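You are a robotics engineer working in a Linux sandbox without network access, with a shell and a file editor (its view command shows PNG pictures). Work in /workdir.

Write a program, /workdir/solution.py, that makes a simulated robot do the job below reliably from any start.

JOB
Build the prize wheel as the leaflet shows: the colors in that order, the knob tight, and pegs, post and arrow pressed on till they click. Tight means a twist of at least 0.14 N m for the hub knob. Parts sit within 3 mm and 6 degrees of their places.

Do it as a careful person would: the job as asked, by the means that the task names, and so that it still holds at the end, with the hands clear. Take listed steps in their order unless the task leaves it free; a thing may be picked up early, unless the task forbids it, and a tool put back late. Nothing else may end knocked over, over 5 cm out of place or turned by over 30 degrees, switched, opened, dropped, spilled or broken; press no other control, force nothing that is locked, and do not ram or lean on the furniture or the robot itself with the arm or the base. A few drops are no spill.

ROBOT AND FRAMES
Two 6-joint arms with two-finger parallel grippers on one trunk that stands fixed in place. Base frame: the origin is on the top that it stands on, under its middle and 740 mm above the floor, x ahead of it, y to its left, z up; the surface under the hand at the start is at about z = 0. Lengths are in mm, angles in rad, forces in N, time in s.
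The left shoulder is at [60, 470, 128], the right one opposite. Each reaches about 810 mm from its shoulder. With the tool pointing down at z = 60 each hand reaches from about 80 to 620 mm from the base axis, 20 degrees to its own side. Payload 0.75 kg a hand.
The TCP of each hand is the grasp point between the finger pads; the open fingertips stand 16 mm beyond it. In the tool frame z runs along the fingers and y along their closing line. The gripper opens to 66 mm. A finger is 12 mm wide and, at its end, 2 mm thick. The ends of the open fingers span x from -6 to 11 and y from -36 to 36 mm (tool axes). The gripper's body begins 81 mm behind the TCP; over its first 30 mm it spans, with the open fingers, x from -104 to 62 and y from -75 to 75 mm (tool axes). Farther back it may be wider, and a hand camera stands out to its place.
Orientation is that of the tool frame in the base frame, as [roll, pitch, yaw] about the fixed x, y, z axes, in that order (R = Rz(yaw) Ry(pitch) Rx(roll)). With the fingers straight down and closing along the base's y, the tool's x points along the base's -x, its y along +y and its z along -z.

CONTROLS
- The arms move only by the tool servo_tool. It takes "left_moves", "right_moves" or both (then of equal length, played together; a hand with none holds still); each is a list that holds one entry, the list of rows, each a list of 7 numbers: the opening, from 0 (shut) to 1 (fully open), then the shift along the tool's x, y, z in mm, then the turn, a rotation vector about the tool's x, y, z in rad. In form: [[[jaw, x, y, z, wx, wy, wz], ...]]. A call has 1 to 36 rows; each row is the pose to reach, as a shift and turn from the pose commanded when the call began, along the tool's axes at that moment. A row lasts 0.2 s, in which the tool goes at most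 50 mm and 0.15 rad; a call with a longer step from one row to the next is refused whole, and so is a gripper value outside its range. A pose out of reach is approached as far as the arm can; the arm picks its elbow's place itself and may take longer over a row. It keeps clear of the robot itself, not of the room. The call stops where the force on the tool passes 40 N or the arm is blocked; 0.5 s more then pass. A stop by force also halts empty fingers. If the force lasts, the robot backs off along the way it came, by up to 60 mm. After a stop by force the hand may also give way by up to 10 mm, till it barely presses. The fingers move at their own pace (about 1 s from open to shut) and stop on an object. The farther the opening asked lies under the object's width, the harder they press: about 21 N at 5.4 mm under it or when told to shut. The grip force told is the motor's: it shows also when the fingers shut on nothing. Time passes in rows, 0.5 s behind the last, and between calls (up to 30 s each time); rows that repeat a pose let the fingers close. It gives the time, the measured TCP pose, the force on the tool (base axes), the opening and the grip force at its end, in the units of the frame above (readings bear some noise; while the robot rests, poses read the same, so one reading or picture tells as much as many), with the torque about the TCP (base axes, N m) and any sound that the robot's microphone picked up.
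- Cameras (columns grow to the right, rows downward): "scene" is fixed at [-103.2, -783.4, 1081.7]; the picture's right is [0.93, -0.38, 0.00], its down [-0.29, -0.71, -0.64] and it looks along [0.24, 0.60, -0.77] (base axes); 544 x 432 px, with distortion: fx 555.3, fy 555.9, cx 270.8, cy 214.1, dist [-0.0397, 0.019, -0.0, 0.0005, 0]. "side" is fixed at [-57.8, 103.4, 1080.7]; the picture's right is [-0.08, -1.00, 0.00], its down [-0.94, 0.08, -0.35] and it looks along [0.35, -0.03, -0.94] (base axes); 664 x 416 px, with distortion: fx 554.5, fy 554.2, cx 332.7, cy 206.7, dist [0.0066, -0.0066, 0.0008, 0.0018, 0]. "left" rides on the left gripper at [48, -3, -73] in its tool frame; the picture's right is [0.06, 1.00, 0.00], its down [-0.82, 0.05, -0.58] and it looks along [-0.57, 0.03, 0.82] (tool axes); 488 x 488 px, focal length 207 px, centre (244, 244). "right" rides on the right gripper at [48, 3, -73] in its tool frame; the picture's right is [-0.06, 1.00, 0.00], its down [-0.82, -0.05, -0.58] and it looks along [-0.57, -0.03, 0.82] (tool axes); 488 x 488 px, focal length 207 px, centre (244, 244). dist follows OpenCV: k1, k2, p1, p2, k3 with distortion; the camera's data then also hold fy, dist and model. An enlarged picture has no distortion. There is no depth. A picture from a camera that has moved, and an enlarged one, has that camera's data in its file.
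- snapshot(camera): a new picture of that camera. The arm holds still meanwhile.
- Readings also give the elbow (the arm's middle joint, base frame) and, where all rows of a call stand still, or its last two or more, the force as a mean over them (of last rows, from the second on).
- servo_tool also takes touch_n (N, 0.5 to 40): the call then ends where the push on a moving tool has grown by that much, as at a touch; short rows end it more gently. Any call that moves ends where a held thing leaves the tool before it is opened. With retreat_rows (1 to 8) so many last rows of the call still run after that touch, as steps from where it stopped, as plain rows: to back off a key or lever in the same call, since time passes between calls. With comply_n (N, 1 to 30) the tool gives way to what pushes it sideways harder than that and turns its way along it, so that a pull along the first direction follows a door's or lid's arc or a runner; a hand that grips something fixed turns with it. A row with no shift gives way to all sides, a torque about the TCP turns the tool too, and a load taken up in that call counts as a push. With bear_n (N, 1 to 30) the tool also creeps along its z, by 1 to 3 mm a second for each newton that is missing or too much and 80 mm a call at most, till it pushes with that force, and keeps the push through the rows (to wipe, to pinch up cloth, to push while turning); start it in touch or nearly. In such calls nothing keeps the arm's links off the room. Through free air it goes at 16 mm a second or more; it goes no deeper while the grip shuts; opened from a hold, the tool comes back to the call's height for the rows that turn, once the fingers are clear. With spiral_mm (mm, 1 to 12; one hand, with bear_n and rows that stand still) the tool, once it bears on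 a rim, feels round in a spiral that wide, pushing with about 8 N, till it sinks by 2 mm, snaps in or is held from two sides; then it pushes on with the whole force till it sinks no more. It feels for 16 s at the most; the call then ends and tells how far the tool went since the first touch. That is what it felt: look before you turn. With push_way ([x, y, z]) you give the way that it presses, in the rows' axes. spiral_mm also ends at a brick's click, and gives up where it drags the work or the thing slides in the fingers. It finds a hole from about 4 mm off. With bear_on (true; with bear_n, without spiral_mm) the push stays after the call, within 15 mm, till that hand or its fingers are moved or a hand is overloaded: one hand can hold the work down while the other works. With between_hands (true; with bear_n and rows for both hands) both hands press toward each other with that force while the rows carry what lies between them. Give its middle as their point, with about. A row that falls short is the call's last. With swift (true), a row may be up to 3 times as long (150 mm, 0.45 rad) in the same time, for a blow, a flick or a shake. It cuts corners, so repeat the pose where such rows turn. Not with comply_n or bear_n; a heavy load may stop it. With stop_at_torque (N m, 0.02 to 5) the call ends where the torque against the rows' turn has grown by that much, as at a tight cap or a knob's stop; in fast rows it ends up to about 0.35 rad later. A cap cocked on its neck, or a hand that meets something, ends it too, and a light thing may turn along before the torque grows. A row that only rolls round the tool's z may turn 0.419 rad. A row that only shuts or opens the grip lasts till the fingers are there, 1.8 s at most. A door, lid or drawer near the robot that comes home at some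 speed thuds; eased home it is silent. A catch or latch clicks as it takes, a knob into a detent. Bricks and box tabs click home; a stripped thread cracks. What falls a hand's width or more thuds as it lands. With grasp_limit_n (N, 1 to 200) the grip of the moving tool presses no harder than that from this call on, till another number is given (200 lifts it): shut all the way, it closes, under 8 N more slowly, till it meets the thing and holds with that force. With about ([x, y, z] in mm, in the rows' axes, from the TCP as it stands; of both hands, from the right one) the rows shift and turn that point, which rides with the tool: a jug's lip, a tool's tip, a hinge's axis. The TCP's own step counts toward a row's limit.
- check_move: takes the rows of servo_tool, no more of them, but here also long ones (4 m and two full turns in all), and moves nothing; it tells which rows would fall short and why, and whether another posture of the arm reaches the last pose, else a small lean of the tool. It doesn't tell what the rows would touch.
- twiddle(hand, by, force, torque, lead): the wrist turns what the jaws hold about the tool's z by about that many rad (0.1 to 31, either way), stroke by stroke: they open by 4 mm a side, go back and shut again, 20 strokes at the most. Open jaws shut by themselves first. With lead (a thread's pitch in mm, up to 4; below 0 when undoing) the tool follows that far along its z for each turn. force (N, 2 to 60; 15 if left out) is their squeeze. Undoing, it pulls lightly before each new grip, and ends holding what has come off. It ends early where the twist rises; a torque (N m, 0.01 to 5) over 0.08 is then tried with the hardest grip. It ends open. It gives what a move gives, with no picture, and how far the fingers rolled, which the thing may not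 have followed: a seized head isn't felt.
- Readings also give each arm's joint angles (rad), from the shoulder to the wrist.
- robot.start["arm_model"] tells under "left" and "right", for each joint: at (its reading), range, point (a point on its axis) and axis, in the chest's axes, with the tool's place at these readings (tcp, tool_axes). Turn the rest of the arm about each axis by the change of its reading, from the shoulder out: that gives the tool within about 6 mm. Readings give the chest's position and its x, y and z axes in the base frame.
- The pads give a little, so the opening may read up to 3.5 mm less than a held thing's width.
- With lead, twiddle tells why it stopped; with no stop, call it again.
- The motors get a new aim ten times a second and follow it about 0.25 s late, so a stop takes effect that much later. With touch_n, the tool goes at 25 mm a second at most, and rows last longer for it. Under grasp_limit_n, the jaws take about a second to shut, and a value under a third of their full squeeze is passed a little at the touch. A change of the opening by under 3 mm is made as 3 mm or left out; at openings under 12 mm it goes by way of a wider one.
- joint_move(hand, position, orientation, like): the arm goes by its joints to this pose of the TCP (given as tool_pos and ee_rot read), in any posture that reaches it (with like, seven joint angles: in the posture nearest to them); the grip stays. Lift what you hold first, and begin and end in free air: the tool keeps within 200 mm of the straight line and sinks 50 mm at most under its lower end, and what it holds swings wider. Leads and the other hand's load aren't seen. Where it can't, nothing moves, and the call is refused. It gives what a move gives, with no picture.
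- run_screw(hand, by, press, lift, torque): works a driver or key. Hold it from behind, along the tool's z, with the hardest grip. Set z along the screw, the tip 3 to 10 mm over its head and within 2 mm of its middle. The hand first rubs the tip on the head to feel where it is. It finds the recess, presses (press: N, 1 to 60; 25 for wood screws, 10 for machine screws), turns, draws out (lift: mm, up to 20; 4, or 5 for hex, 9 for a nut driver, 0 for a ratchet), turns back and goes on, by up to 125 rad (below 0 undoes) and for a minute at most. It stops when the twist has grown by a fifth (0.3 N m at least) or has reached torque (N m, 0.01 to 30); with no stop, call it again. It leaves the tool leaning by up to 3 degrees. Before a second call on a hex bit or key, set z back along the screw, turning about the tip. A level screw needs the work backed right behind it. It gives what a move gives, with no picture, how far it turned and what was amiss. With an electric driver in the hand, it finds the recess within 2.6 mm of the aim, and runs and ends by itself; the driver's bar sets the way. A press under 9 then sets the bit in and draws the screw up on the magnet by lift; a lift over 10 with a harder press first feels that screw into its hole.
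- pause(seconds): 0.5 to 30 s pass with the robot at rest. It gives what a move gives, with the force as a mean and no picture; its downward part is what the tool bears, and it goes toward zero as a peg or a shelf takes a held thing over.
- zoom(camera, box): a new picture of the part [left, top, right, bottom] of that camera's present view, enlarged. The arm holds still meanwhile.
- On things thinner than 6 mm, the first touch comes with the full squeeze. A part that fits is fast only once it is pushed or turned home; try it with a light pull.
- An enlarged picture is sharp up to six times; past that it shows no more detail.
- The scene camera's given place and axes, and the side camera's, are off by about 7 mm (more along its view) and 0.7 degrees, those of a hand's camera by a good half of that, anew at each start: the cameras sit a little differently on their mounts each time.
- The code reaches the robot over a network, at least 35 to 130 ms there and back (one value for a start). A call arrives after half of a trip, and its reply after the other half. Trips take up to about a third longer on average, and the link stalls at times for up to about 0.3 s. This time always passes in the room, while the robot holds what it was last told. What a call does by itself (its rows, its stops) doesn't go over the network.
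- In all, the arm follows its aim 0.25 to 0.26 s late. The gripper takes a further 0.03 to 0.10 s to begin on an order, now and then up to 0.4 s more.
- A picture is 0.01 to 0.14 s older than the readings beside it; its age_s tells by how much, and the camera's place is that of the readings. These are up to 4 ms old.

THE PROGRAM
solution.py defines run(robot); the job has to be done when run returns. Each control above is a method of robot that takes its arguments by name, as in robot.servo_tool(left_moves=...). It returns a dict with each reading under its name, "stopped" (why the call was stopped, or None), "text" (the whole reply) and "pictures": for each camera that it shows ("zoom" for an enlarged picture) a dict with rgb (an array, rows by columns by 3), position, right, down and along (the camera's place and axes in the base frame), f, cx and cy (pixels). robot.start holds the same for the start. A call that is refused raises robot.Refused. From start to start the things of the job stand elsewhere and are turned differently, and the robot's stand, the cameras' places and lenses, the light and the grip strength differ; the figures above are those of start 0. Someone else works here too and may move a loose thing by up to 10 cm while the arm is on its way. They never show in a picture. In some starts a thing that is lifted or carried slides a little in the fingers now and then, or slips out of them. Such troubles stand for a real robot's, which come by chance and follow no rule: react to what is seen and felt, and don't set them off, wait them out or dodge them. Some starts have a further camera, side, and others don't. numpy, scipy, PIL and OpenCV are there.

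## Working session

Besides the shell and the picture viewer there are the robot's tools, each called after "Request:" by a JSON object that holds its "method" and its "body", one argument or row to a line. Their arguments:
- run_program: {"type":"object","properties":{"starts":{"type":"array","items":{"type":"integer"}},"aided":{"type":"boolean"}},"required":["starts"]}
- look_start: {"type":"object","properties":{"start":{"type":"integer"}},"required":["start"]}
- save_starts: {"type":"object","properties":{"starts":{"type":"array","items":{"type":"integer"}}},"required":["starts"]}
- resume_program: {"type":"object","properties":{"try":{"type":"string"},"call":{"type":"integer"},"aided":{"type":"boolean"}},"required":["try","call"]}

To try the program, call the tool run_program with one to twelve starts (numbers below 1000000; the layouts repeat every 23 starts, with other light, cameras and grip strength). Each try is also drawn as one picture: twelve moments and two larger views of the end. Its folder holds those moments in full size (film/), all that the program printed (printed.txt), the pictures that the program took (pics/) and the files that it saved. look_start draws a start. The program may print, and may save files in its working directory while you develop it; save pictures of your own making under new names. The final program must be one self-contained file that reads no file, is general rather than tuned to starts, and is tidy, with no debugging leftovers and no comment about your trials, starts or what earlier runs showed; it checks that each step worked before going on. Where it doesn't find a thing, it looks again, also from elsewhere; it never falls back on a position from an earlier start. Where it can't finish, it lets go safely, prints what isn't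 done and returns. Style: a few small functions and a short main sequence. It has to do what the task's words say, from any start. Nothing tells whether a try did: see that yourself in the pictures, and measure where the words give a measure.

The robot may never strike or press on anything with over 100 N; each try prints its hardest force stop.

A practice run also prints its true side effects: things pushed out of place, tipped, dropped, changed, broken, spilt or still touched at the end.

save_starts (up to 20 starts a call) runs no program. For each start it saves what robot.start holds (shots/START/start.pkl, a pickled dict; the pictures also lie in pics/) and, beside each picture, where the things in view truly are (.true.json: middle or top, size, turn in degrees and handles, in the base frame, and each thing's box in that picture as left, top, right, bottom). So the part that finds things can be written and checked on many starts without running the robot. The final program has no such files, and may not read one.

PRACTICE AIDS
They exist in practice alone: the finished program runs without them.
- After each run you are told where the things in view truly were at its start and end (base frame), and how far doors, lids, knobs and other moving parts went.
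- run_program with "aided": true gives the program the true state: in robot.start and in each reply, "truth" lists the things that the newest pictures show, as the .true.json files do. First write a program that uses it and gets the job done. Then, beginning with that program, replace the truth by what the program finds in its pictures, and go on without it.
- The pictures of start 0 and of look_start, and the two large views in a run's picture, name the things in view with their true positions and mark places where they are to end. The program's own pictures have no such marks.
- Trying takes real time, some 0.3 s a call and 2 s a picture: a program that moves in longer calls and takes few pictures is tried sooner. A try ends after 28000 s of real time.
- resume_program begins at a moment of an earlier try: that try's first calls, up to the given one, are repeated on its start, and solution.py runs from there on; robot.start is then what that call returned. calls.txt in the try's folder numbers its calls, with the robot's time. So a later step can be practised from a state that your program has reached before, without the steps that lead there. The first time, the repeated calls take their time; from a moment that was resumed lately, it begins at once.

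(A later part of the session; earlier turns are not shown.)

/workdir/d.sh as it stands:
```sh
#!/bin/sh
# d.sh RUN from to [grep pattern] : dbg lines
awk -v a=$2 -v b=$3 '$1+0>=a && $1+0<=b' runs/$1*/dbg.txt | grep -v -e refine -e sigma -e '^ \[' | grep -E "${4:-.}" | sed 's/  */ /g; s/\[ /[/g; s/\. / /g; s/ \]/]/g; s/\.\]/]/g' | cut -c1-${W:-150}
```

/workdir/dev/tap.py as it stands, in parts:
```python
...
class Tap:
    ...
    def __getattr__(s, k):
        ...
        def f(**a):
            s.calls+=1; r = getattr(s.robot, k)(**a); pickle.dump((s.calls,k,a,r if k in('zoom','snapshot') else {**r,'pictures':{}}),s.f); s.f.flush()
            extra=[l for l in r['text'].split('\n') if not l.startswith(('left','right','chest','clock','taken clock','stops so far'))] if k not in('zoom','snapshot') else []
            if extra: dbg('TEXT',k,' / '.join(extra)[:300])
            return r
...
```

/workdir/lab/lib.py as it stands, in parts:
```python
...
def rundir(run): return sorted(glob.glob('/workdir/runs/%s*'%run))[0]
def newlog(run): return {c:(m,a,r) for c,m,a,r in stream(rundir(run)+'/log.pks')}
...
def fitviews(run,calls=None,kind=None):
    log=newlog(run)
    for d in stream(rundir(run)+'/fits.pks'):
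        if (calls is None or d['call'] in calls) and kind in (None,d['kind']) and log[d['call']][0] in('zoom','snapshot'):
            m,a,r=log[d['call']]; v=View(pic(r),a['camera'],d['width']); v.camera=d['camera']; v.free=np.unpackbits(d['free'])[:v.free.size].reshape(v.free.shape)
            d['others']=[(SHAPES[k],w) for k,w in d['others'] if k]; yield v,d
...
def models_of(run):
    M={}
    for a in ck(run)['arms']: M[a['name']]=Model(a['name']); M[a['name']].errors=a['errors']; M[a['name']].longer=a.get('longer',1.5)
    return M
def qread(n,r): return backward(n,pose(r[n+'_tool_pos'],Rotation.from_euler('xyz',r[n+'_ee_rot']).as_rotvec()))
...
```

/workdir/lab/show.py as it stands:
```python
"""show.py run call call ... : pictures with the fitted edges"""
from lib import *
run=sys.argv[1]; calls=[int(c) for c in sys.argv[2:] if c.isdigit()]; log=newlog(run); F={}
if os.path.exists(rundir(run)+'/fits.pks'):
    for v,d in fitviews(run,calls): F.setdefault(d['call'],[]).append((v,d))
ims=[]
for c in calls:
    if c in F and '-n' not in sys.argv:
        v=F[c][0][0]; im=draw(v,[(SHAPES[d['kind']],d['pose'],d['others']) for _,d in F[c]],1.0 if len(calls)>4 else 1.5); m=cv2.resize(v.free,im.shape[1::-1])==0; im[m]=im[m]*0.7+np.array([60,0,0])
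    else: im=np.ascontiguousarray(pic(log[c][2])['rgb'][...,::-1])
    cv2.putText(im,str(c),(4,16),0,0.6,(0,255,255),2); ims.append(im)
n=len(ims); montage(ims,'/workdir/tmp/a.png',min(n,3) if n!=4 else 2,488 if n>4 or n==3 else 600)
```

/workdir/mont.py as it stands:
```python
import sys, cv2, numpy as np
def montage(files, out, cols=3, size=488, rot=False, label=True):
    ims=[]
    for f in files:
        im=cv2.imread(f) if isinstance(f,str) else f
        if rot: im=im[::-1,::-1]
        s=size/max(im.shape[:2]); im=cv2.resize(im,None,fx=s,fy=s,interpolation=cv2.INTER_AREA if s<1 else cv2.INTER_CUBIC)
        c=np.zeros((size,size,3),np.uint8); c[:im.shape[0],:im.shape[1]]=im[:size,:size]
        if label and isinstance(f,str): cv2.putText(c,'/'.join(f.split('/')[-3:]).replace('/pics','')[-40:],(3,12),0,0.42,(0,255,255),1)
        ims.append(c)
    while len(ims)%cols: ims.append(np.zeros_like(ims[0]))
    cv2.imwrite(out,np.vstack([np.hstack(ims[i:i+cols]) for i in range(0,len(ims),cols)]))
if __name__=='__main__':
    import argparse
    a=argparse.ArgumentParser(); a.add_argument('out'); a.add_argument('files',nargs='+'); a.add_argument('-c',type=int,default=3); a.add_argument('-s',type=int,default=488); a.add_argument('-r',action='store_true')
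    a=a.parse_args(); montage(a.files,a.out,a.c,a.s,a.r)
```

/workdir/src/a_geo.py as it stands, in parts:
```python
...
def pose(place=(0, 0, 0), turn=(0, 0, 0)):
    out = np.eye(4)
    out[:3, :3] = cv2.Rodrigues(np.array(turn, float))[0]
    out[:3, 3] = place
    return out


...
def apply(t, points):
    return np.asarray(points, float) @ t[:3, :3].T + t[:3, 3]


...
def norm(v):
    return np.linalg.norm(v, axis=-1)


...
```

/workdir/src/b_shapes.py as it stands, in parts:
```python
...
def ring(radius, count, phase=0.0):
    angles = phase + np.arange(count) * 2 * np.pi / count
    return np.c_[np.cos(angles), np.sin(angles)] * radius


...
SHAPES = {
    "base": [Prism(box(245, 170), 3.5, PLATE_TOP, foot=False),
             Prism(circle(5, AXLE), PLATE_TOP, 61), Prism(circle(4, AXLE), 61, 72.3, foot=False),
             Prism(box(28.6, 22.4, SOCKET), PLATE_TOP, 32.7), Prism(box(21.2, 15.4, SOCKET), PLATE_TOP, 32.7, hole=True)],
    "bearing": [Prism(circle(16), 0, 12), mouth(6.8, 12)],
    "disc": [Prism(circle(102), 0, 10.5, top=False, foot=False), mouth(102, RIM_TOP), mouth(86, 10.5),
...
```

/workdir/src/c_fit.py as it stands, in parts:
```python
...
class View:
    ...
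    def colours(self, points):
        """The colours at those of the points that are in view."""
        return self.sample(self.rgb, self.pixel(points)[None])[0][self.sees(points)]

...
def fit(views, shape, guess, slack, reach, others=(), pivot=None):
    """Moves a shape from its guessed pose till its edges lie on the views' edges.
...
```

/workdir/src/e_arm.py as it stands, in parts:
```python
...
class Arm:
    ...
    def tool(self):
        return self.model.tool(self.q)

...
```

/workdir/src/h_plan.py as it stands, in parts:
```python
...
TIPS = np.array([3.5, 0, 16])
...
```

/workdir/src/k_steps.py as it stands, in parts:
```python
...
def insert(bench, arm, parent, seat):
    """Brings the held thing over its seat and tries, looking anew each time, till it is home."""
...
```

Request:
{"method": "resume_program", "body": {
  "try": "032_start1",
  "call": 707,
  "aided": true
}}

```text
start 1: the program ran to its end; ended at 1827 s after 237 calls; force stops 0; side effects: none; picture: runs/033_start1/film.png
truly, at the start (base frame, mm): wheel base middle [345.0, 32.0, 37.0], turned -91.0 degrees; thrust bearing middle [57.0, 272.0, 6.0], turned -15.0 degrees; prize wheel disc middle [378.0, 338.0, 15.0], turned 83.0 degrees; red wedge middle [105.0, -328.0, 7.0], turned -76.0 degrees; blue wedge middle [436.0, -163.0, 7.0], turned -22.0 degrees; yellow wedge middle [347.0, -343.0, 7.0], turned 12.0 degrees; purple wedge middle [564.0, -231.0, 7.0], turned -43.0 degrees; orange wedge middle [312.0, -171.0, 7.0], turned 165.0 degrees; green wedge middle [87.0, -124.0, 7.0], turned 174.0 degrees; wheel peg middle [500.0, 29.0, 7.0], turned -65.0 degrees; wheel peg middle [196.0, 110.0, 7.0], turned -6.0 degrees; wheel peg middle [231.0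, 241.0, 7.0], turned 60.0 degrees; wheel peg middle [152.0, 235.0, 7.0], turned 144.0 degrees; wheel peg middle [280.0, 199.0, 7.0], turned -10.0 degrees; wheel peg middle [165.0, -128.0, 7.0], turned -9.0 degrees; hub knob middle [229.0, 371.0, 11.0], turned -89.0 degrees
truly, at the end (base frame, mm): wheel base middle [344.0, 32.0, 37.0], turned -91.0 degrees; prize wheel disc middle [345.0, 70.0, 45.0], turned 27.0 degrees; red wedge middle [286.0, 74.0, 44.0], turned -93.0 degrees; blue wedge middle [312.0, 20.0, 44.0], turned -34.0 degrees; yellow wedge middle [372.0, 16.0, 44.0], turned 27.0 degrees; purple wedge middle [405.0, 66.0, 44.0], turned 86.0 degrees; orange wedge middle [378.0, 120.0, 44.0], turned 147.0 degrees; green wedge middle [318.0, 123.0, 44.0], turned -153.0 degrees; wheel peg middle [430.0, 112.0, 53.0], turned 26.0 degrees; wheel peg middle [261.0, 28.0, 53.0], turned -168.0 degrees; wheel peg middle [351.0, 163.0, 53.0], turned 61.0 degrees; wheel peg middle [267.0, 121.0, 53.0], turned -169.0 degrees; wheel peg middle [340.0, -24.0, 53.0], turned -49.0 degrees; wheel peg middle [424.0, 18.0, 53.0], turned -64.0 degrees; hub knob middle [345.0, 70.0, 72.0], turned -76.0 degrees; pointer post middle [343.0, -62.0, 49.0], turned 89.0 degrees
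```

```bash
cd /workdir; ./d.sh 033 707 1000 'plan|hold|push|TROU|exam|heard|RETRY|TEXT|locate|grip'; cat runs/033*/printed.txt | head
```

```text
 707 plan peg left 25 6.3 ('RELAY', array([245.5 , 219.53]))
 710 examine peg 143 0.97 [-0.85 -1.59 0.01 0 0 0.06]
 713 examine peg 106 0.99 [7.98 -17.88 -0.09 0 -0 3.14]
 713 plan peg left 50 6.8 ('RELAY', array([200.5 , 54.53]))
 715 examine peg 151 0.98 [-8.15 18.21 0.05 -0 0 -3.14]
 715 plan peg left 25 7.3 ('RELAY', array([245.5 , 219.53]))
 717 examine peg 145 0.97 [-0.05 -0.47 -0.03 -0 -0 0]
 720 examine peg 106 0.99 [8.21 -18.05 -0.02 0 -0 3.13]
 720 plan peg left 50 6.8 ('RELAY', array([200.5 , 54.53]))
 722 examine peg 153 0.98 [-7.94 18.36 0.02 -0 0 -3.14]
 722 plan peg left 25 7.2 ('RELAY', array([245.5 , 219.53]))
 724 examine peg 146 0.98 [-0.22 0.14 -0.12 0 -0 -0]
 727 examine peg 158 0.98 [-0.3 0.21 0.86 -0 -0 0]
 733 grip 11.9 32.9
 735 hold peg 97 0.95 [0.68 0.13 -0.56 -0 0.01 -0] 11.9
 737 hold peg 99 0.95 [0.17 0 -0.14 0.01 0 0] 11.9
 741 plan peg left 5 1.6 
 743 examine peg 66 0.47 [-11.9 -18.09 0 0 0 -3.14]
 743 plan peg left 5 1.8 
 746 examine peg 41 0.45 [-1.1 -0.68 -0.06 -0 0 -0.01]
 749 examine peg 85 0.52 [9.83 18.3 0.05 0 0 3.14]
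 749 plan peg left 5 1.6 
 752 examine peg 58 0.42 [-10.29 -20.05 0.05 -0 -0 -3.14]
 754 plan peg left 0 2.1 
 756 examine peg 91 1.0 [0.81 -0.65 -0.36 0 -0 -0.07]
 759 examine peg 107 1.0 [0.02 0.41 0.16 -0 -0 -0]
 763 grip 11.5 33.4
 765 hold peg 70 1.0 [0.71 0.37 0.32 -0 0.02 0.02] 11.5
 767 locate disc 254 0.91 [0.3 2.74 0.8 -0 0 -0.01] [0.31 2.8 0.8]
 769 hold peg 68 1.0 [-0.36 0.02 0.3 -0 -0.03 0] 11.5
 770 locate disc 208 0.87 [-0.13 0.31 0.97 -0 0 -0] [-0.09 0.34 0.78]
 775 push 3 [0.15 -0.58 7.13] [-3.3, 1.5, 4.3]
 776 push 6 [0.15 -1.35 4.29] [6.7, -4.0, 8.8]
 777 push 9 [0.17 -1.89 1.49] [-10.4, 6.3, 9.7]
 778 TEXT servo_tool heard: snap
 778 push 12 [0.58 -1.84 -2.85] [7.1, -4.1, 13.8]
 783 TEXT check_move every row is in reach
 784 TEXT check_move every row is in reach
 785 TEXT check_move every row is in reach
 786 TEXT check_move every row is in reach
 787 TEXT check_move every row is in reach
 788 TEXT check_move every row is in reach
 789 TEXT check_move every row is in reach
 790 TEXT check_move every row is in reach
 791 TEXT check_move every row is in reach
 792 TEXT check_move every row is in reach
 793 TEXT check_move every row is in reach
 794 TEXT check_move every row is in reach
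 795 TEXT check_move every row is in reach
 796 TEXT check_move every row is in reach
 797 TEXT check_move every row is in reach
 798 TEXT check_move every row is in reach
 799 TEXT check_move every row is in reach
 800 TEXT check_move every row is in reach
 801 TEXT check_move every row is in reach
 802 TEXT check_move every row is in reach
 803 TEXT check_move every row is in reach
 804 TEXT check_move every row is in reach
 805 TEXT check_move every row is in reach
 806 TEXT check_move every row is in reach
 807 TEXT check_move every row is in reach
 808 TEXT check_move every row is in reach
 809 TEXT check_move every row is in reach
 810 TEXT check_move every row is in reach
 811 TEXT check_move every row is in reach
 812 TEXT check_move every row is in reach
 813 TEXT check_move every row is in reach
 814 TEXT check_move every row is in reach
 815 TEXT check_move every row is in reach
 816 TEXT check_move every row is in reach
 817 TEXT check_move every row is in reach
 818 TEXT check_move every row is in reach
 818 plan peg left 37 3.7 
 821 examine peg 98 1.0 [-1.1 0.27 -0.51 -0 0 -0.02]
 824 examine peg 101 1.0 [-0.22 0.46 1.14 0 -0 0]
 830 grip 11.5 32.8
 832 hold peg 33 1.0 [-0.03 0.31 0.18 -0 -0 0] 11.5
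 835 locate disc 206 0.9 [-1.03 -0.59 -0.05 0 0 0.01] [-1 -0.59 -0.05]
 837 hold peg 32 1.0 [0.31 -0.07 -0.43 0 0.01 -0] 11.5
 838 locate disc 120 0.98 [-0.33 -0.01 0.78 -0 0 -0] [-0.3 0.06 0.73]
 844 push 3 [-0.99 -0.1 5.74] [-1.6, 6.7, 4.9]
 845 push 6 [-1.08 -0.51 3.88] [-1.3, -0.8, 8.0]
 846 push 9 [-0.56 -0.05 1.37] [0.1, 5.4, 8.7]
 847 TEXT servo_tool heard: snap
 847 push 12 [-0.1 0.7 -2.97] [1.8, -0.6, 10.7]
 853 TEXT check_move every row is in reach
 854 TEXT check_move every row is in reach
 855 TEXT check_move every row is in reach
 856 TEXT check_move every row is in reach
 857 TEXT check_move every row is in reach
 859 TEXT check_move every row is in reach
 860 TEXT check_move every row is in reach
 861 TEXT check_move every row is in reach
 862 TEXT check_move every row is in reach
 863 TEXT check_move every row is in reach
 869 plan post left 15 1.8 
 871 examine post 261 0.92 [-0.47 -0.41 -0.18 -0 0 -0.02]
 874 examine post 271 0.97 [-0.31 0.27 -0.14 0 0 -0.01]
 879 grip 12.9 32.7
 881 hold post 163 0.99 [0.6 -0.26 2.24 0.01 0.01 -0] 12.9
 884 locate base 115 0.98 [1.49 0.05 -0.05 -0 -0 0] [1.41 0.09 -0.05]
 886 hold post 160 0.98 [0.31 -0.2 -1.41 -0 -0.01 -0] 12.9
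 887 locate base 142 0.99 [-0.17 0.19 0.11 -0 0 0] [-0.15 0.21 0.17]
 890 push 3 [-1.31 -0.78 6.57] [-13.5, 19.3, -3.0]
 891 push 6 [-1.45 -0.82 2.02] [-8.5, 12.5, 0.7]
 892 push 9 [-1.63 -1.01 0.8] [-4.9, 11.0, 6.8]
 893 TEXT servo_tool heard: snap
 893 push 12 [-1.83 -1.01 -0.21] [-4.4, 6.5, 10.1]
 897 plan arrow left 9 1.9 
 899 examine arrow 303 0.94 [-0.03 0.07 0.43 0 -0 -0]
 902 examine arrow 292 0.95 [0.04 0.17 -0.66 -0 0 0]
 909 grip 15.4 32.9
 911 hold arrow 228 1.0 [0.97 -0.19 -0.92 0.03 0.02 0.01] 15.4
 913 locate base 66 1.0 [-0.08 0.03 -0.29 0 0 -0] [-0 -0.02 -0.29]
 915 hold arrow 220 1.0 [-1.45 -0.02 1.23 0.03 -0.02 0.02] 15.4
 916 locate base 101 1.0 [-0.04 0.07 -0.08 0 -0 0] [-0.06 -0.04 -0.22]
 921 push 3 [-0.33 -0.58 7.97] [-3.9, 7.0, 2.8]
 922 push 6 [-0.36 -0.54 8] [1.1, -0.8, 9.7]
 923 push 9 [-0.36 -0.54 8] [-3.0, 4.2, 10.1]
 924 RETRY arrow
 926 hold arrow 226 1.0 [-0.21 -0.2 0.22 0.02 -0.01 0.01] 15.4
 927 locate base 103 0.99 [0.28 0.26 -0.06 0 -0 -0] [0.25 0.15 -0.2]
 930 push 3 [0.7 0.22 6.86] [-12.7, 18.1, 1.5]
 931 push 6 [1.57 0.49 1.61] [-6.7, 9.0, 3.0]
 932 push 9 [1.44 0.59 1.13] [-1.7, 3.6, 10.9]
 933 push 12 [1.44 0.59 1.03] [-6.5, 8.6, 12.6]
 934 push 15 [1.44 0.59 0.83] [-0.7, 0.9, 17.4]
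 935 push 18 [1.46 0.63 0.61] [-5.5, 8.1, 17.8]
 936 push 21 [1.54 0.65 0.62] [-4.4, 6.8, 18.2]
 937 push 24 [1.44 0.75 0.32] [1.2, -1.6, 25.1]
 938 push 27 [1.54 0.87 0.12] [-3.5, 3.4, 23.9]
 939 push 30 [1.57 0.85 -0.1] [1.0, -1.4, 29.4]
 940 TEXT servo_tool heard: snap
```

View /workdir/runs/033_start1/film.png

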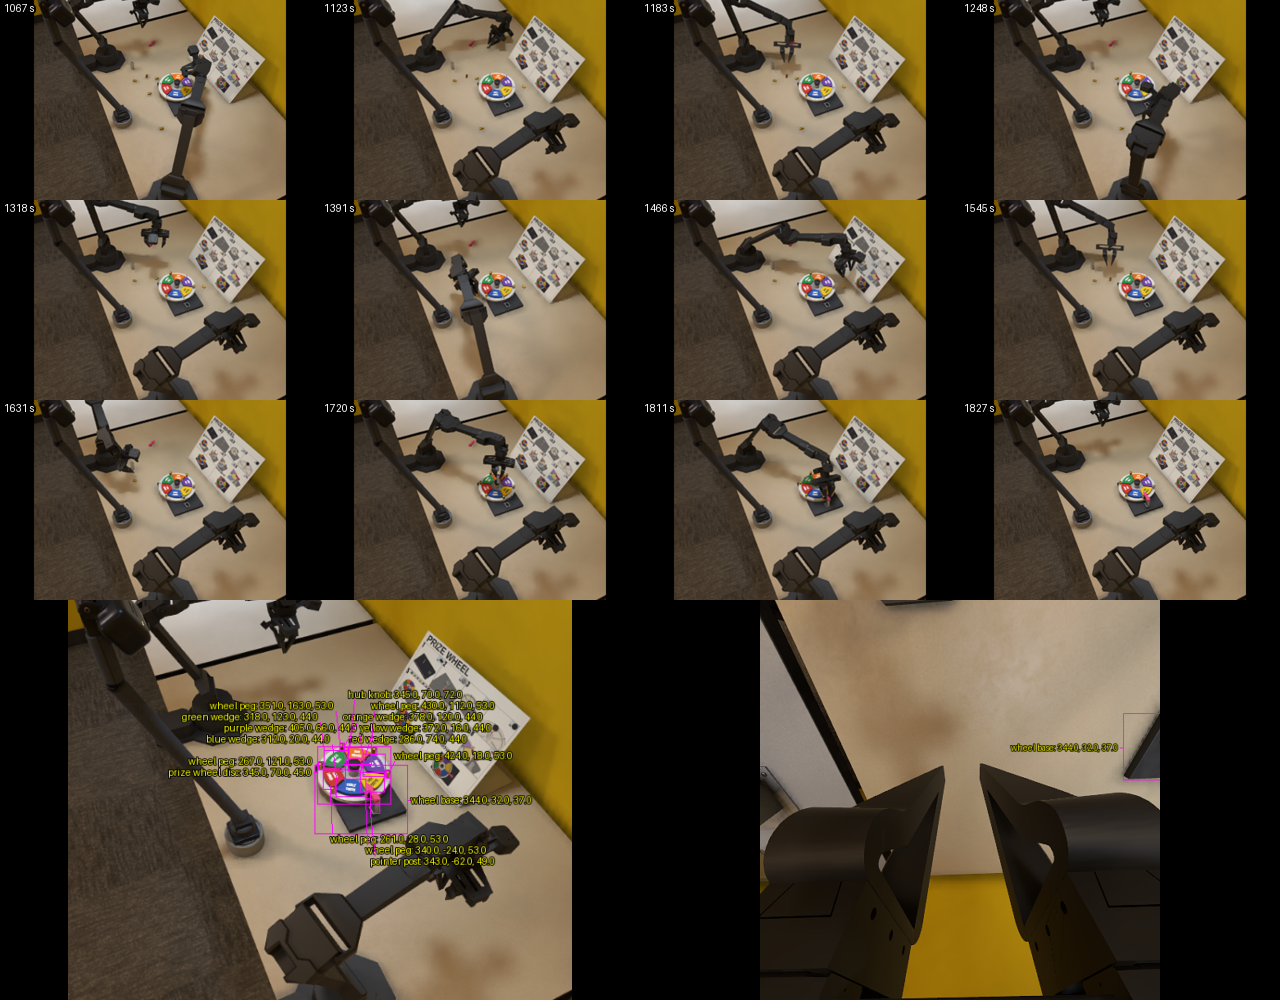

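```bash
cd /workdir; sed -i "s/'taken clock','stops so far'/'taken clock','stops so far','every row'/" dev/tap.py; tail -8 runs/033*/calls.txt; cd lab; python3 show.py 033 710 713 743 749 752 897 915 916 943
```

```text
937 1810.9 s servo_tool
938 1812.4 s servo_tool
939 1813.9 s servo_tool
940 1815.5 s servo_tool
941 1817.8 s servo_tool
942 1820.1 s servo_tool
943 1820.2 s zoom
944 1827.2 s servo_tool
```

View /workdir/tmp/a.png

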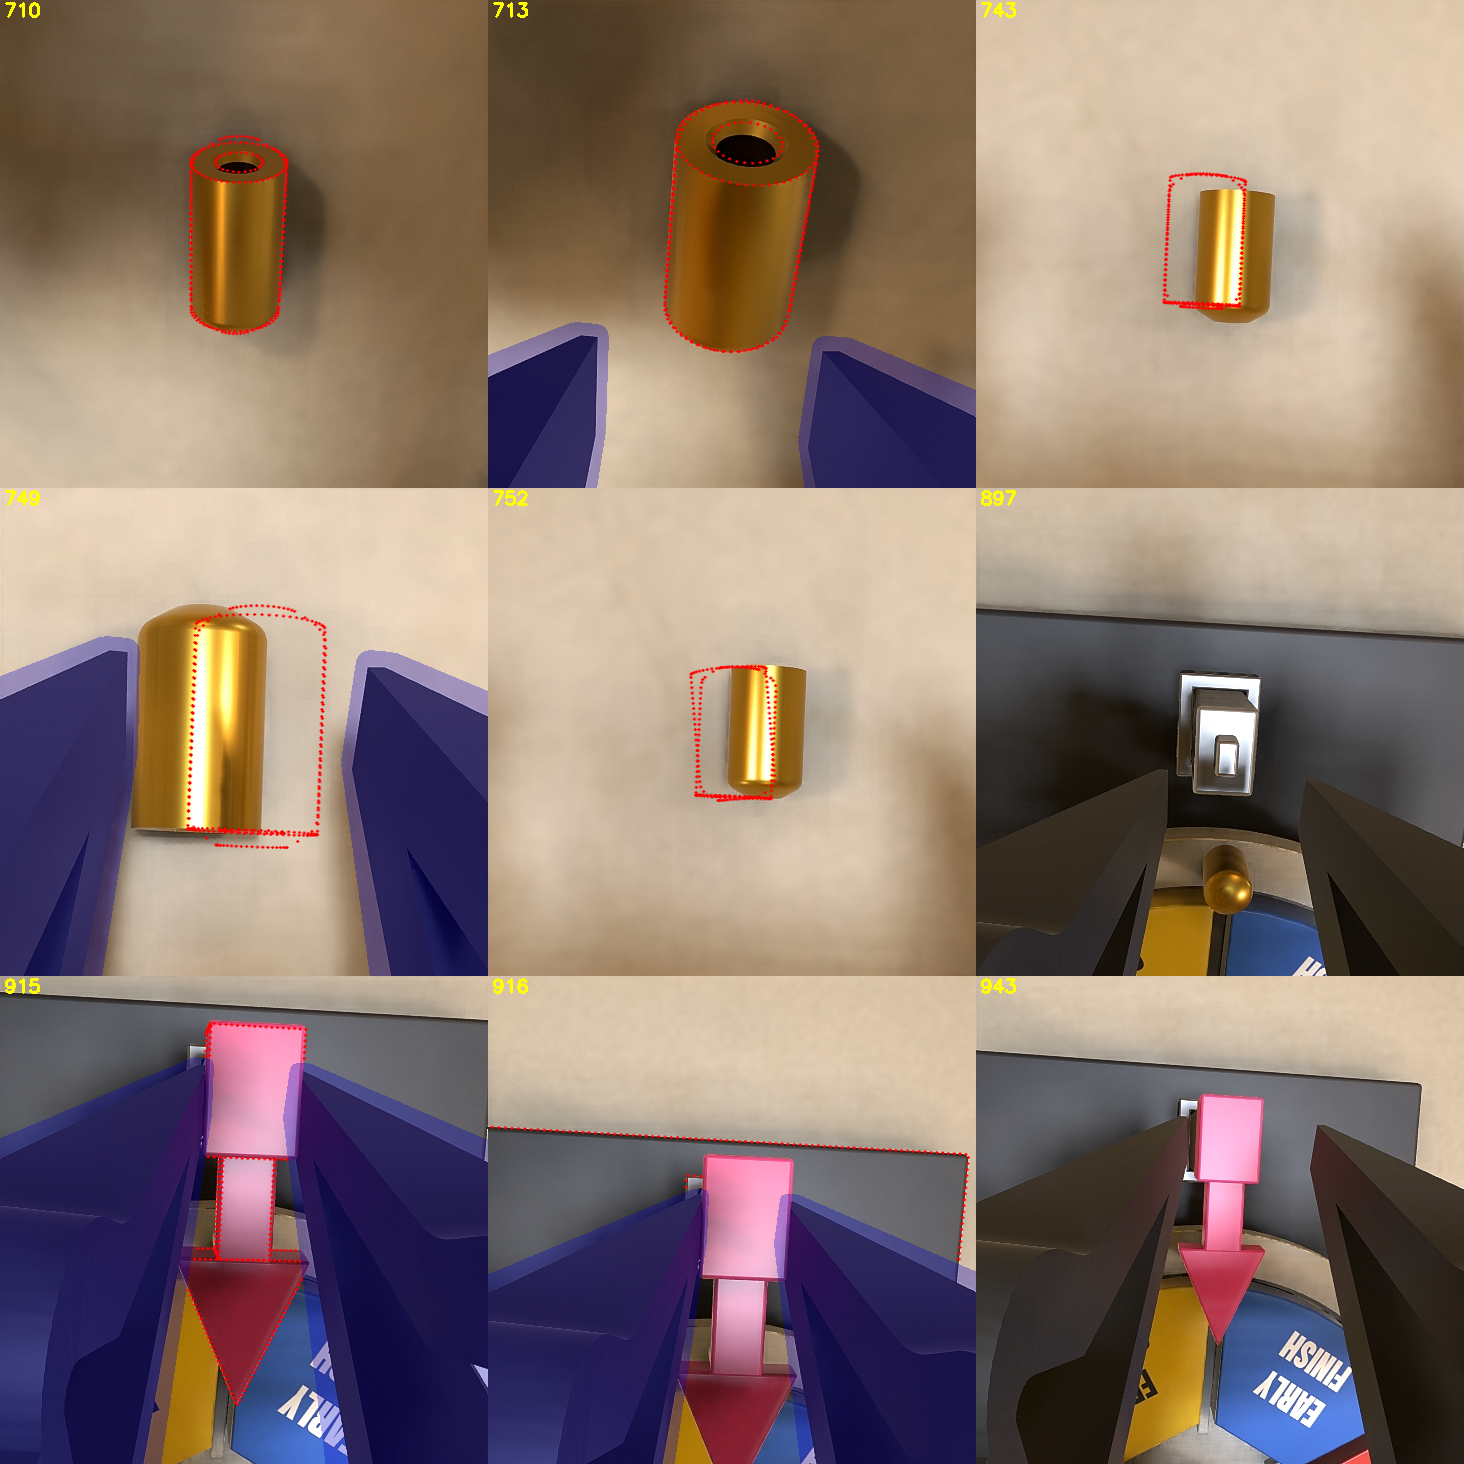

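```bash
cd /workdir/lab; python3 - <<'E'
from lib import *
log=newlog('033'); M=models_of('033')['left']
for c in range(886,945):
    m,a,r=log[c]; T=r.get('truth',[]); T=T['things'] if isinstance(T,dict) else T
    tt=[(t['name'][-5:],t['centre'],t['yaw'],t['tilt']) for t in T if any(w in t['name'] for w in ('arrow','post','base','pointer'))]
    if 'left_tool_pos' in r:
        t=M.tool(qread('left',r)); print(c,m[:5],apply(t,TIPS).round(1),t[:3,2].round(3),r['left_force'],tt,r.get('heard',''))
    else: print(c,m,tt)
E
```

```text
886 zoom [(' base', [344.0, 32.0, 37.0], -91.0, 0), (' post', [342.0, -63.0, 79.0], 88.0, 1)]
887 zoom [(' base', [344.0, 32.0, 37.0], -91.0, 0), (' post', [342.0, -63.0, 79.0], 88.0, 1)]
888 servo [343.  -65.5  68.9] [-0.007 -0.275 -0.961] [12.0, -19.9, 1.3] [(' base', [344.0, 32.0, 37.0], -91.0, 0), (' post', [344.0, -64.0, 71.0], 89.0, 0)] 
889 servo [341.9 -63.9  55.9] [-0.018 -0.256 -0.967] [-4.8, 9.0, 1.4] [(' base', [344.0, 32.0, 37.0], -91.0, 0), (' post', [343.0, -63.0, 58.0], 88.0, 1)] 
890 servo [342.  -63.9  53.8] [-0.02  -0.254 -0.967] [-13.5, 19.3, -3.0] [(' base', [344.0, 32.0, 37.0], -91.0, 0), (' post', [343.0, -63.0, 56.0], 89.0, 2)] 
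891 servo [342.2 -63.9  49.2] [-0.025 -0.249 -0.968] [-8.5, 12.5, 0.7] [(' base', [344.0, 32.0, 37.0], -91.0, 0), (' post', [343.0, -63.0, 51.0], 89.0, 1)] 
892 servo [342.  -63.7  48. ] [-0.024 -0.247 -0.969] [-4.9, 11.0, 6.8] [(' base', [344.0, 32.0, 37.0], -91.0, 0), (' post', [343.0, -63.0, 50.0], 89.0, 2)] 
893 servo [342.  -63.5  47. ] [-0.024 -0.247 -0.969] [-4.4, 6.5, 10.1] [(' base', [344.0, 32.0, 37.0], -91.0, 0), (' post', [343.0, -63.0, 49.0], 89.0, 1)] snap
894 servo [342.  -63.5  47. ] [-0.023 -0.245 -0.969] [-15.0, 23.1, -2.2] [(' base', [344.0, 32.0, 37.0], -91.0, 0), (' post', [343.0, -62.0, 49.0], 89.0, 1)] 
895 servo [342.1 -63.6  46.8] [-0.023 -0.245 -0.969] [6.3, -9.0, 2.4] [(' base', [344.0, 32.0, 37.0], -91.0, 0), (' post', [343.0, -62.0, 49.0], 89.0, 0)] 
896 servo [342.3 -62.3 112.1] [-0.023 -0.24  -0.971] [-18.0, 30.3, -8.5] [(' base', [344.0, 32.0, 37.0], -91.0, 0), (' post', [343.0, -62.0, 49.0], 89.0, 0)] 
897 zoom [(' base', [344.0, 32.0, 37.0], -91.0, 0), (' post', [343.0, -62.0, 49.0], 89.0, 0)]
898 servo [365.9 494.3 112.4] [-0.395 -0.273 -0.877] [17.3, 1.9, -2.2] [(' base', [344.0, 32.0, 37.0], -91.0, 0), (' post', [343.0, -62.0, 49.0], 89.0, 0)] 
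899 zoom [(' base', [344.0, 32.0, 37.0], -91.0, 0), (' post', [343.0, -62.0, 49.0], 89.0, 0)]
900 servo [365.2 494.4 112.7] [-0.396 -0.278 -0.875] [11.1, 1.5, -3.4] [(' base', [344.0, 32.0, 37.0], -91.0, 0), (' post', [343.0, -62.0, 49.0], 89.0, 0)] 
901 servo [366.5 495.3  24.5] [-0.395 -0.27  -0.878] [2.8, 0.9, 5.9] [(' base', [344.0, 32.0, 37.0], -91.0, 0), (' post', [343.0, -62.0, 49.0], 89.0, 0)] 
902 zoom [(' base', [344.0, 32.0, 37.0], -91.0, 0), (' post', [343.0, -62.0, 49.0], 89.0, 0)]
903 servo [366.5 494.9   9. ] [-0.393 -0.275 -0.877] [3.8, 0.3, 5.6] [(' base', [344.0, 32.0, 37.0], -91.0, 0), (' post', [343.0, -62.0, 49.0], 89.0, 0)] 
904 servo [366.5 494.5   8.8] [-0.395 -0.272 -0.878] [-5.0, -0.6, -2.2] [(' base', [344.0, 32.0, 37.0], -91.0, 0), (' post', [343.0, -62.0, 49.0], 89.0, 0)] 
905 servo [366.7 494.7   9. ] [-0.395 -0.272 -0.878] [-10.9, -2.1, 0.0] [(' base', [344.0, 32.0, 37.0], -91.0, 0), (' post', [343.0, -62.0, 49.0], 89.0, 0)] 
906 servo [369.  496.1   7.5] [-0.385 -0.265 -0.884] [3.8, 0.6, 0.6] [(' base', [344.0, 32.0, 37.0], -91.0, 0), (' post', [343.0, -62.0, 49.0], 89.0, 0)] 
907 servo [367.2 494.9   8.6] [-0.391 -0.271 -0.879] [-1.9, -1.0, -2.8] [(' base', [344.0, 32.0, 37.0], -91.0, 0), (' post', [343.0, -62.0, 49.0], 89.0, 0)] 
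908 servo [365.8 495.    4.9] [-0.403 -0.272 -0.874] [-2.3, 0.7, 5.6] [(' base', [344.0, 32.0, 37.0], -91.0, 0), (' post', [343.0, -62.0, 49.0], 89.0, 0)] 
909 servo [365.7 495.    4.4] [-0.403 -0.272 -0.874] [-7.0, -1.6, 4.7] [(' base', [344.0, 32.0, 37.0], -91.0, 0), (' post', [343.0, -62.0, 49.0], 89.0, 0)] 
910 servo [364.3 494.3 113.4] [-0.408 -0.272 -0.871] [-1.3, 0.0, -9.8] [(' base', [344.0, 32.0, 37.0], -91.0, 0), (' post', [343.0, -62.0, 49.0], 89.0, 0)] 
911 zoom [(' base', [344.0, 32.0, 37.0], -91.0, 0), (' post', [343.0, -62.0, 49.0], 89.0, 0)]
912 servo [342.7 -64.2 114. ] [-0.052 -0.469 -0.882] [-13.3, 19.3, -3.0] [(' base', [344.0, 32.0, 37.0], -91.0, 0), (' post', [343.0, -62.0, 49.0], 89.0, 0)] 
913 zoom [(' base', [344.0, 32.0, 37.0], -91.0, 0), (' post', [343.0, -62.0, 49.0], 89.0, 0)]
914 servo [341.7 -64.4  97.6] [-0.047 -0.473 -0.88 ] [3.1, -4.8, 6.8] [(' base', [344.0, 32.0, 37.0], -91.0, 0), (' post', [343.0, -62.0, 49.0], 89.0, 0)] 
915 zoom [(' base', [344.0, 32.0, 37.0], -91.0, 0), (' post', [343.0, -62.0, 49.0], 89.0, 0)]
916 zoom [(' base', [344.0, 32.0, 37.0], -91.0, 0), (' post', [343.0, -62.0, 49.0], 89.0, 0)]
917 servo [343.4 -64.9  90.3] [-0.071 -0.486 -0.871] [3.2, -3.8, 7.1] [(' base', [344.0, 32.0, 37.0], -91.0, 0), (' post', [343.0, -62.0, 49.0], 89.0, 0)] 
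918 servo [341.7 -65.   89.8] [-0.08  -0.488 -0.869] [-7.8, 10.7, -4.1] [(' base', [344.0, 32.0, 37.0], -91.0, 0), (' post', [343.0, -62.0, 49.0], 89.0, 0)] 
919 servo [342.7 -64.9  90.4] [-0.077 -0.488 -0.869] [-8.6, 12.8, -3.3] [(' base', [344.0, 32.0, 37.0], -91.0, 0), (' post', [343.0, -62.0, 49.0], 89.0, 0)] 
920 servo [342.9 -65.2  85.4] [-0.078 -0.486 -0.87 ] [2.1, -0.3, 9.7] [(' base', [344.0, 32.0, 37.0], -91.0, 0), (' post', [343.0, -62.0, 49.0], 89.0, 0)] 
921 servo [342.9 -65.1  85.4] [-0.078 -0.486 -0.87 ] [-3.9, 7.0, 2.8] [(' base', [344.0, 32.0, 37.0], -91.0, 0), (' post', [343.0, -62.0, 49.0], 89.0, 0)] 
922 servo [342.9 -65.1  85.5] [-0.08  -0.488 -0.869] [1.1, -0.8, 9.7] [(' base', [344.0, 32.0, 37.0], -91.0, 0), (' post', [343.0, -62.0, 49.0], 89.0, 0)] 
923 servo [342.9 -65.1  85.5] [-0.08  -0.488 -0.869] [-3.0, 4.2, 10.1] [(' base', [344.0, 32.0, 37.0], -91.0, 0), (' post', [343.0, -62.0, 49.0], 89.0, 0)] 
924 servo [343.4 -65.7  85.4] [-0.077 -0.491 -0.867] [7.5, -8.7, 9.6] [(' base', [344.0, 32.0, 37.0], -91.0, 0), (' post', [343.0, -62.0, 49.0], 89.0, 0)] 
925 servo [343.5 -65.5  93.9] [-0.08  -0.487 -0.87 ] [-1.4, 0.7, -9.4] [(' base', [344.0, 32.0, 37.0], -91.0, 0), (' post', [343.0, -62.0, 49.0], 89.0, 0)] 
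926 zoom [(' base', [344.0, 32.0, 37.0], -91.0, 0), (' post', [343.0, -62.0, 49.0], 89.0, 0)]
927 zoom [(' base', [344.0, 32.0, 37.0], -91.0, 0), (' post', [343.0, -62.0, 49.0], 89.0, 0)]
928 servo [342.9 -64.4  89.7] [-0.093 -0.496 -0.863] [-1.0, -0.6, 3.4] [(' base', [344.0, 32.0, 37.0], -91.0, 0), (' post', [343.0, -62.0, 49.0], 89.0, 0)] 
929 servo [342.4 -63.9  84.7] [-0.102 -0.489 -0.866] [-11.1, 15.6, 3.8] [(' base', [344.0, 32.0, 37.0], -91.0, 0), (' post', [343.0, -62.0, 49.0], 89.0, 0)] 
930 servo [342.4 -63.8  84.7] [-0.104 -0.489 -0.866] [-12.7, 18.1, 1.5] [(' base', [344.0, 32.0, 37.0], -91.0, 0), (' post', [343.0, -62.0, 49.0], 89.0, 0)] 
931 servo [342.2 -63.   79.4] [-0.106 -0.48  -0.871] [-6.7, 9.0, 3.0] [(' base', [344.0, 32.0, 37.0], -91.0, 0), (' post', [343.0, -62.0, 49.0], 89.0, 0)] 
932 servo [342.1 -63.1  78.9] [-0.106 -0.481 -0.87 ] [-1.7, 3.6, 10.9] [(' base', [344.0, 32.0, 37.0], -91.0, 0), (' post', [343.0, -62.0, 49.0], 89.0, 0)] 
933 servo [342.1 -63.1  78.8] [-0.106 -0.481 -0.87 ] [-6.5, 8.6, 12.6] [(' base', [344.0, 32.0, 37.0], -91.0, 0), (' post', [343.0, -62.0, 49.0], 89.0, 0)] 
934 servo [342.1 -63.1  78.6] [-0.106 -0.481 -0.87 ] [-0.7, 0.9, 17.4] [(' base', [344.0, 32.0, 37.0], -91.0, 0), (' post', [343.0, -62.0, 49.0], 89.0, 0)] 
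935 servo [342.  -63.1  78.4] [-0.108 -0.48  -0.87 ] [-5.5, 8.1, 17.8] [(' base', [344.0, 32.0, 37.0], -91.0, 0), (' post', [343.0, -62.0, 49.0], 89.0, 0)] 
936 servo [342.  -63.   78.4] [-0.109 -0.481 -0.87 ] [-4.4, 6.8, 18.2] [(' base', [344.0, 32.0, 37.0], -91.0, 0), (' post', [343.0, -62.0, 49.0], 89.0, 0)] 
937 servo [341.9 -63.1  78.1] [-0.109 -0.481 -0.87 ] [1.2, -1.6, 25.1] [(' base', [344.0, 32.0, 37.0], -91.0, 0), (' post', [343.0, -62.0, 49.0], 89.0, 0)] 
938 servo [341.8 -63.   77.9] [-0.11  -0.481 -0.87 ] [-3.5, 3.4, 23.9] [(' base', [344.0, 32.0, 37.0], -91.0, 0), (' post', [343.0, -62.0, 49.0], 89.0, 0)] 
939 servo [341.8 -63.   77.7] [-0.109 -0.48  -0.871] [1.0, -1.4, 29.4] [(' base', [344.0, 32.0, 37.0], -91.0, 0), (' post', [343.0, -62.0, 49.0], 89.0, 0)] 
940 servo [342.1 -63.1  77.1] [-0.11  -0.479 -0.871] [-9.4, 13.9, 3.7] [(' base', [344.0, 32.0, 37.0], -91.0, 0), (' post', [343.0, -62.0, 49.0], 89.0, 0)] snap
941 servo [342.3 -63.2  76.9] [-0.108 -0.479 -0.871] [4.0, -5.2, 1.6] [(' base', [344.0, 32.0, 37.0], -91.0, 0), (' post', [343.0, -62.0, 49.0], 89.0, 0)] 
942 servo [341.9 -62.3 114.7] [-0.108 -0.479 -0.871] [-1.9, 0.8, -9.6] [(' base', [344.0, 32.0, 37.0], -91.0, 0), (' post', [343.0, -62.0, 49.0], 89.0, 0)] 
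943 zoom [(' base', [344.0, 32.0, 37.0], -91.0, 0), (' post', [343.0, -62.0, 49.0], 89.0, 0)]
944 servo [288.8 429.1 225.8] [ 0.003 -0.    -1.   ] [12.2, -3.5, 5.1] [(' base', [344.0, 32.0, 37.0], -91.0, 0), (' post', [343.0, -62.0, 49.0], 89.0, 0)] 
```

```bash
cd /workdir/lab; cat > pg1.py <<'E'
from lib import *
ims=[]
for run in ('024','026','028','030_start1','032','033'):
    if not os.path.exists(rundir(run)+'/fits.pks'): continue
    F={}
    for v,d in fitviews(run,None,'peg'):
        if d['pivot'] is None: F.setdefault(d['call'],[]).append((v,d))
    for c,L in F.items():
        if len(L)!=2: continue
        v=L[0][0]; R=[fit([v],SHAPES['peg'],d['guess'],d['slack'],d['reach'],d['others']) for _,d in L]
        faces=[-(r.pose[:3,2]@(v.eye-r.pose[:3,3]))/norm(v.eye-r.pose[:3,3]) for r in R]
        k=int(np.argmax(faces)); w=R[k].pose
        mouthc=v.colours(apply(w,np.insert(np.r_[ring(1.8,8),ring(0.9,4)],2,0,1))).max(1)
        flank=v.colours(apply(w,[(0,0,z) for z in range(6,18)])).max(1)
        print(run[:3],c,'face %.2f'%faces[k],'dark',np.sort(mouthc)[[0,2,5]] if len(mouthc)>5 else None,int(np.median(flank)),'hole-first %d/%d  dome-first %d/%d'%(R[k].count,R[k].total,R[1-k].count,R[1-k].total))
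        im=np.ascontiguousarray(v.rgb[...,::-1]); cv2.putText(im,'%s %d'%(run[:3],c),(4,50),0,1.8,(0,0,255),4); ims.append(im)
montage(ims,'/workdir/tmp/a.png',10,130)
E
python3 pg1.py
```

```text
026 347 face 0.08 dark [140 141 145] 246 hole-first 105/139  dome-first 88/89
026 350 face 0.15 dark [184 184 185] 188 hole-first 8/165  dome-first 0/108
026 355 face 0.04 dark [117 119 120] 225 hole-first 101/134  dome-first 89/91
026 358 face 0.07 dark [102 103 105] 242 hole-first 119/160  dome-first 104/104
030 533 face 0.18 dark [131 139 165] 84 hole-first 142/144  dome-first 72/94
030 536 face 0.31 dark [ 40  50 143] 80 hole-first 162/163  dome-first 93/107
030 552 face 0.02 dark [117 118 120] 255 hole-first 120/139  dome-first 91/91
030 555 face 0.04 dark [101 111 117] 255 hole-first 133/165  dome-first 108/108
030 578 face 0.02 dark [154 154 154] 255 hole-first 129/139  dome-first 88/91
030 581 face 0.02 dark [102 111 124] 255 hole-first 137/137  dome-first 71/91
030 584 face -0.02 dark [138 139 140] 255 hole-first 103/115  dome-first 88/91
030 587 face -0.04 dark [125 125 126] 255 hole-first 108/124  dome-first 106/106
030 619 face -0.03 dark [219 219 220] 215 hole-first 0/111  dome-first 0/93
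030 672 face 0.02 dark [230 230 231] 235 hole-first 0/137  dome-first 0/91
030 726 face 0.02 dark [219 220 221] 225 hole-first 0/137  dome-first 0/91
032 533 face 0.18 dark [116 123 152] 77 hole-first 140/144  dome-first 71/94
032 536 face 0.31 dark [ 36  40 124] 72 hole-first 163/164  dome-first 92/107
032 549 face 0.02 dark [117 121 125] 255 hole-first 104/139  dome-first 91/91
032 552 face 0.03 dark [123 127 132] 255 hole-first 136/165  dome-first 108/108
032 584 face 0.01 dark [162 162 163] 255 hole-first 125/139  dome-first 88/91
032 587 face 0.03 dark [145 146 152] 255 hole-first 130/165  dome-first 108/108
032 618 face 0.50 dark [100 103 107] 146 hole-first 102/161  dome-first 101/101
032 621 face 0.83 dark [ 93  95 108] 130 hole-first 138/155  dome-first 98/99
032 653 face 0.21 dark [102 103 108] 121 hole-first 118/144  dome-first 94/94
032 656 face 0.36 dark [103 106 109] 171 hole-first 145/164  dome-first 108/108
032 671 face -0.00 dark [136 137 137] 255 hole-first 77/117  dome-first 94/94
032 674 face -0.00 dark [126 132 137] 255 hole-first 93/135  dome-first 109/109
033 710 face 0.36 dark [12 14 96] 108 hole-first 143/148  dome-first 90/97
033 713 face 0.55 dark [ 8 10 14] 100 hole-first 157/161  dome-first 106/107
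033 715 face 0.36 dark [ 12  14 121] 120 hole-first 151/154  dome-first 93/99
033 717 face 0.33 dark [ 14  23 119] 120 hole-first 145/149  dome-first 84/97
033 720 face 0.55 dark [ 5 10 15] 96 hole-first 157/161  dome-first 106/107
033 722 face 0.37 dark [  6  15 107] 105 hole-first 153/156  dome-first 88/98
033 724 face 0.35 dark [ 13  16 110] 109 hole-first 146/149  dome-first 87/95
033 727 face 0.55 dark [ 8 14 17] 109 hole-first 158/161  dome-first 104/107
033 743 face 0.03 dark [137 137 146] 142 hole-first 66/140  dome-first 31/91
033 746 face 0.02 dark [191 196 214] 199 hole-first 58/139  dome-first 41/91
033 749 face 0.03 dark [148 161 171] 165 hole-first 85/165  dome-first 55/108
033 752 face 0.02 dark [176 182 182] 142 hole-first 58/137  dome-first 34/91
033 756 face 0.07 dark [132 133 134] 255 hole-first 100/139  dome-first 91/91
033 759 face 0.14 dark [129 130 137] 255 hole-first 131/165  dome-first 107/107
033 821 face 0.50 dark [119 119 120] 187 hole-first 121/156  dome-first 98/98
033 824 face 0.85 dark [ 99 103 105] 126 hole-first 138/155  dome-first 101/101
```

View /workdir/tmp/a.png

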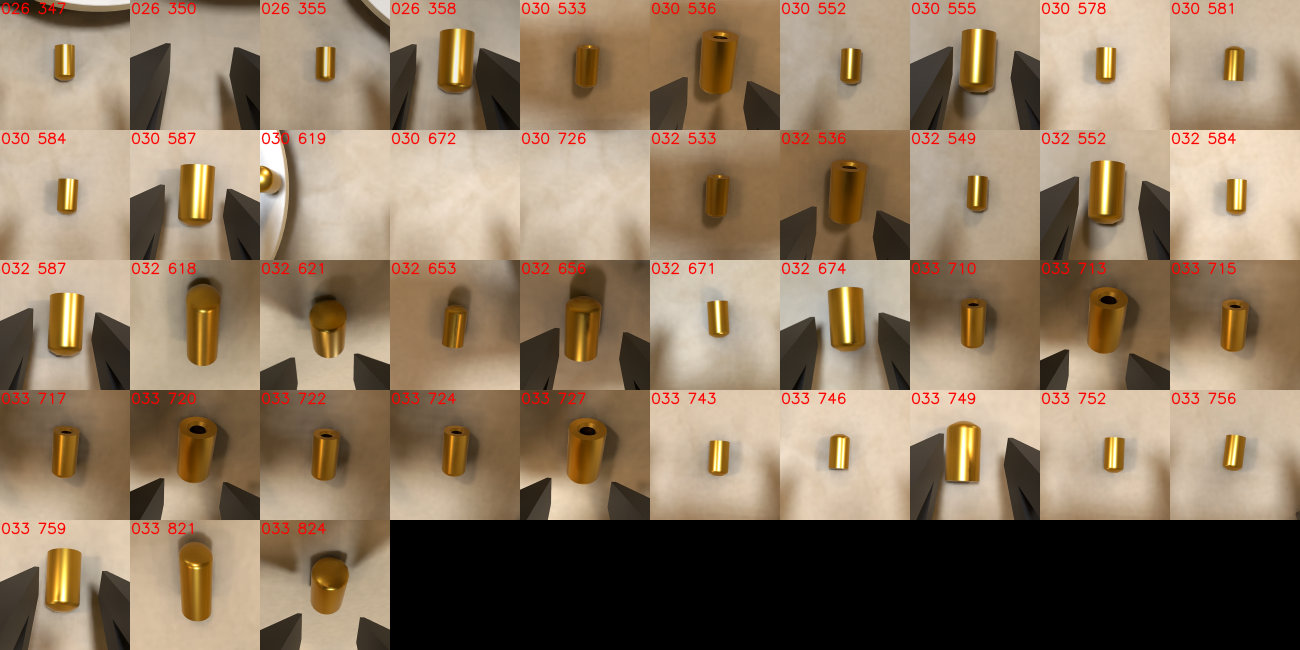

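```bash
cd /workdir; cat runs/02[3-9]*/dbg.txt runs/03*/dbg.txt 2>/dev/null | python3 -c "
import sys,re,collections
D=collections.defaultdict(list)
for l in sys.stdin:
    m=re.match(r' *\d+ (examine|hold|locate) (?:\w+ )?(\w+) (\d+) ([\d.]+) ',l)
    if m: D[m.group(1),m.group(2)].append((float(m.group(4)),int(m.group(3))))
for k,v in sorted(D.items()): print(k,len(v),' '.join('%.2f/%d'%x for x in sorted(v)[:7]),' mincount',min(x[1] for x in v if x[0]>0.6))
"
```

```text
('examine', 'arrow') 2 0.94/303 0.95/292  mincount 292
('examine', 'bearing') 8 0.80/229 0.84/210 0.93/221 0.94/267 0.95/235 0.96/267 0.98/237  mincount 210
('examine', 'disc') 8 0.96/444 0.96/491 0.97/470 0.97/482 0.97/599 0.97/647 0.98/650  mincount 444
('examine', 'knob') 10 0.66/85 0.69/145 0.72/139 0.72/148 0.73/148 0.82/97 0.97/180  mincount 85
('examine', 'peg') 49 0.00/0 0.00/0 0.00/0 0.00/0 0.42/58 0.45/41 0.47/66  mincount 88
('examine', 'post') 2 0.92/261 0.97/271  mincount 261
('examine', 'wedge') 38 0.02/5 0.84/134 0.87/153 0.87/193 0.88/211 0.89/186 0.89/190  mincount 58
('hold', 'arrow') 3 1.00/220 1.00/226 1.00/228  mincount 220
('hold', 'bearing') 8 0.95/203 0.98/210 0.99/193 0.99/194 0.99/214 1.00/213 1.00/214  mincount 193
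('hold', 'disc') 9 0.91/349 0.94/398 0.95/366 0.96/390 0.96/407 0.97/391 0.97/458  mincount 349
('hold', 'knob') 10 0.76/113 0.80/118 0.84/123 0.84/127 0.85/125 0.86/88 0.98/117  mincount 88
('hold', 'peg') 29 0.94/64 0.95/97 0.95/99 0.97/109 0.99/77 0.99/111 0.99/113  mincount 32
('hold', 'post') 2 0.98/160 0.99/163  mincount 160
('hold', 'wedge') 20 0.90/179 0.92/185 0.93/188 0.93/196 0.95/189 0.96/191 0.96/192  mincount 141
('locate', 'base') 26 0.00/0 0.00/0 0.00/0 0.00/0 0.00/0 0.00/0 0.00/0  mincount 13
('locate', 'disc') 40 0.59/153 0.61/169 0.67/161 0.70/136 0.70/186 0.72/168 0.76/109  mincount 97
```

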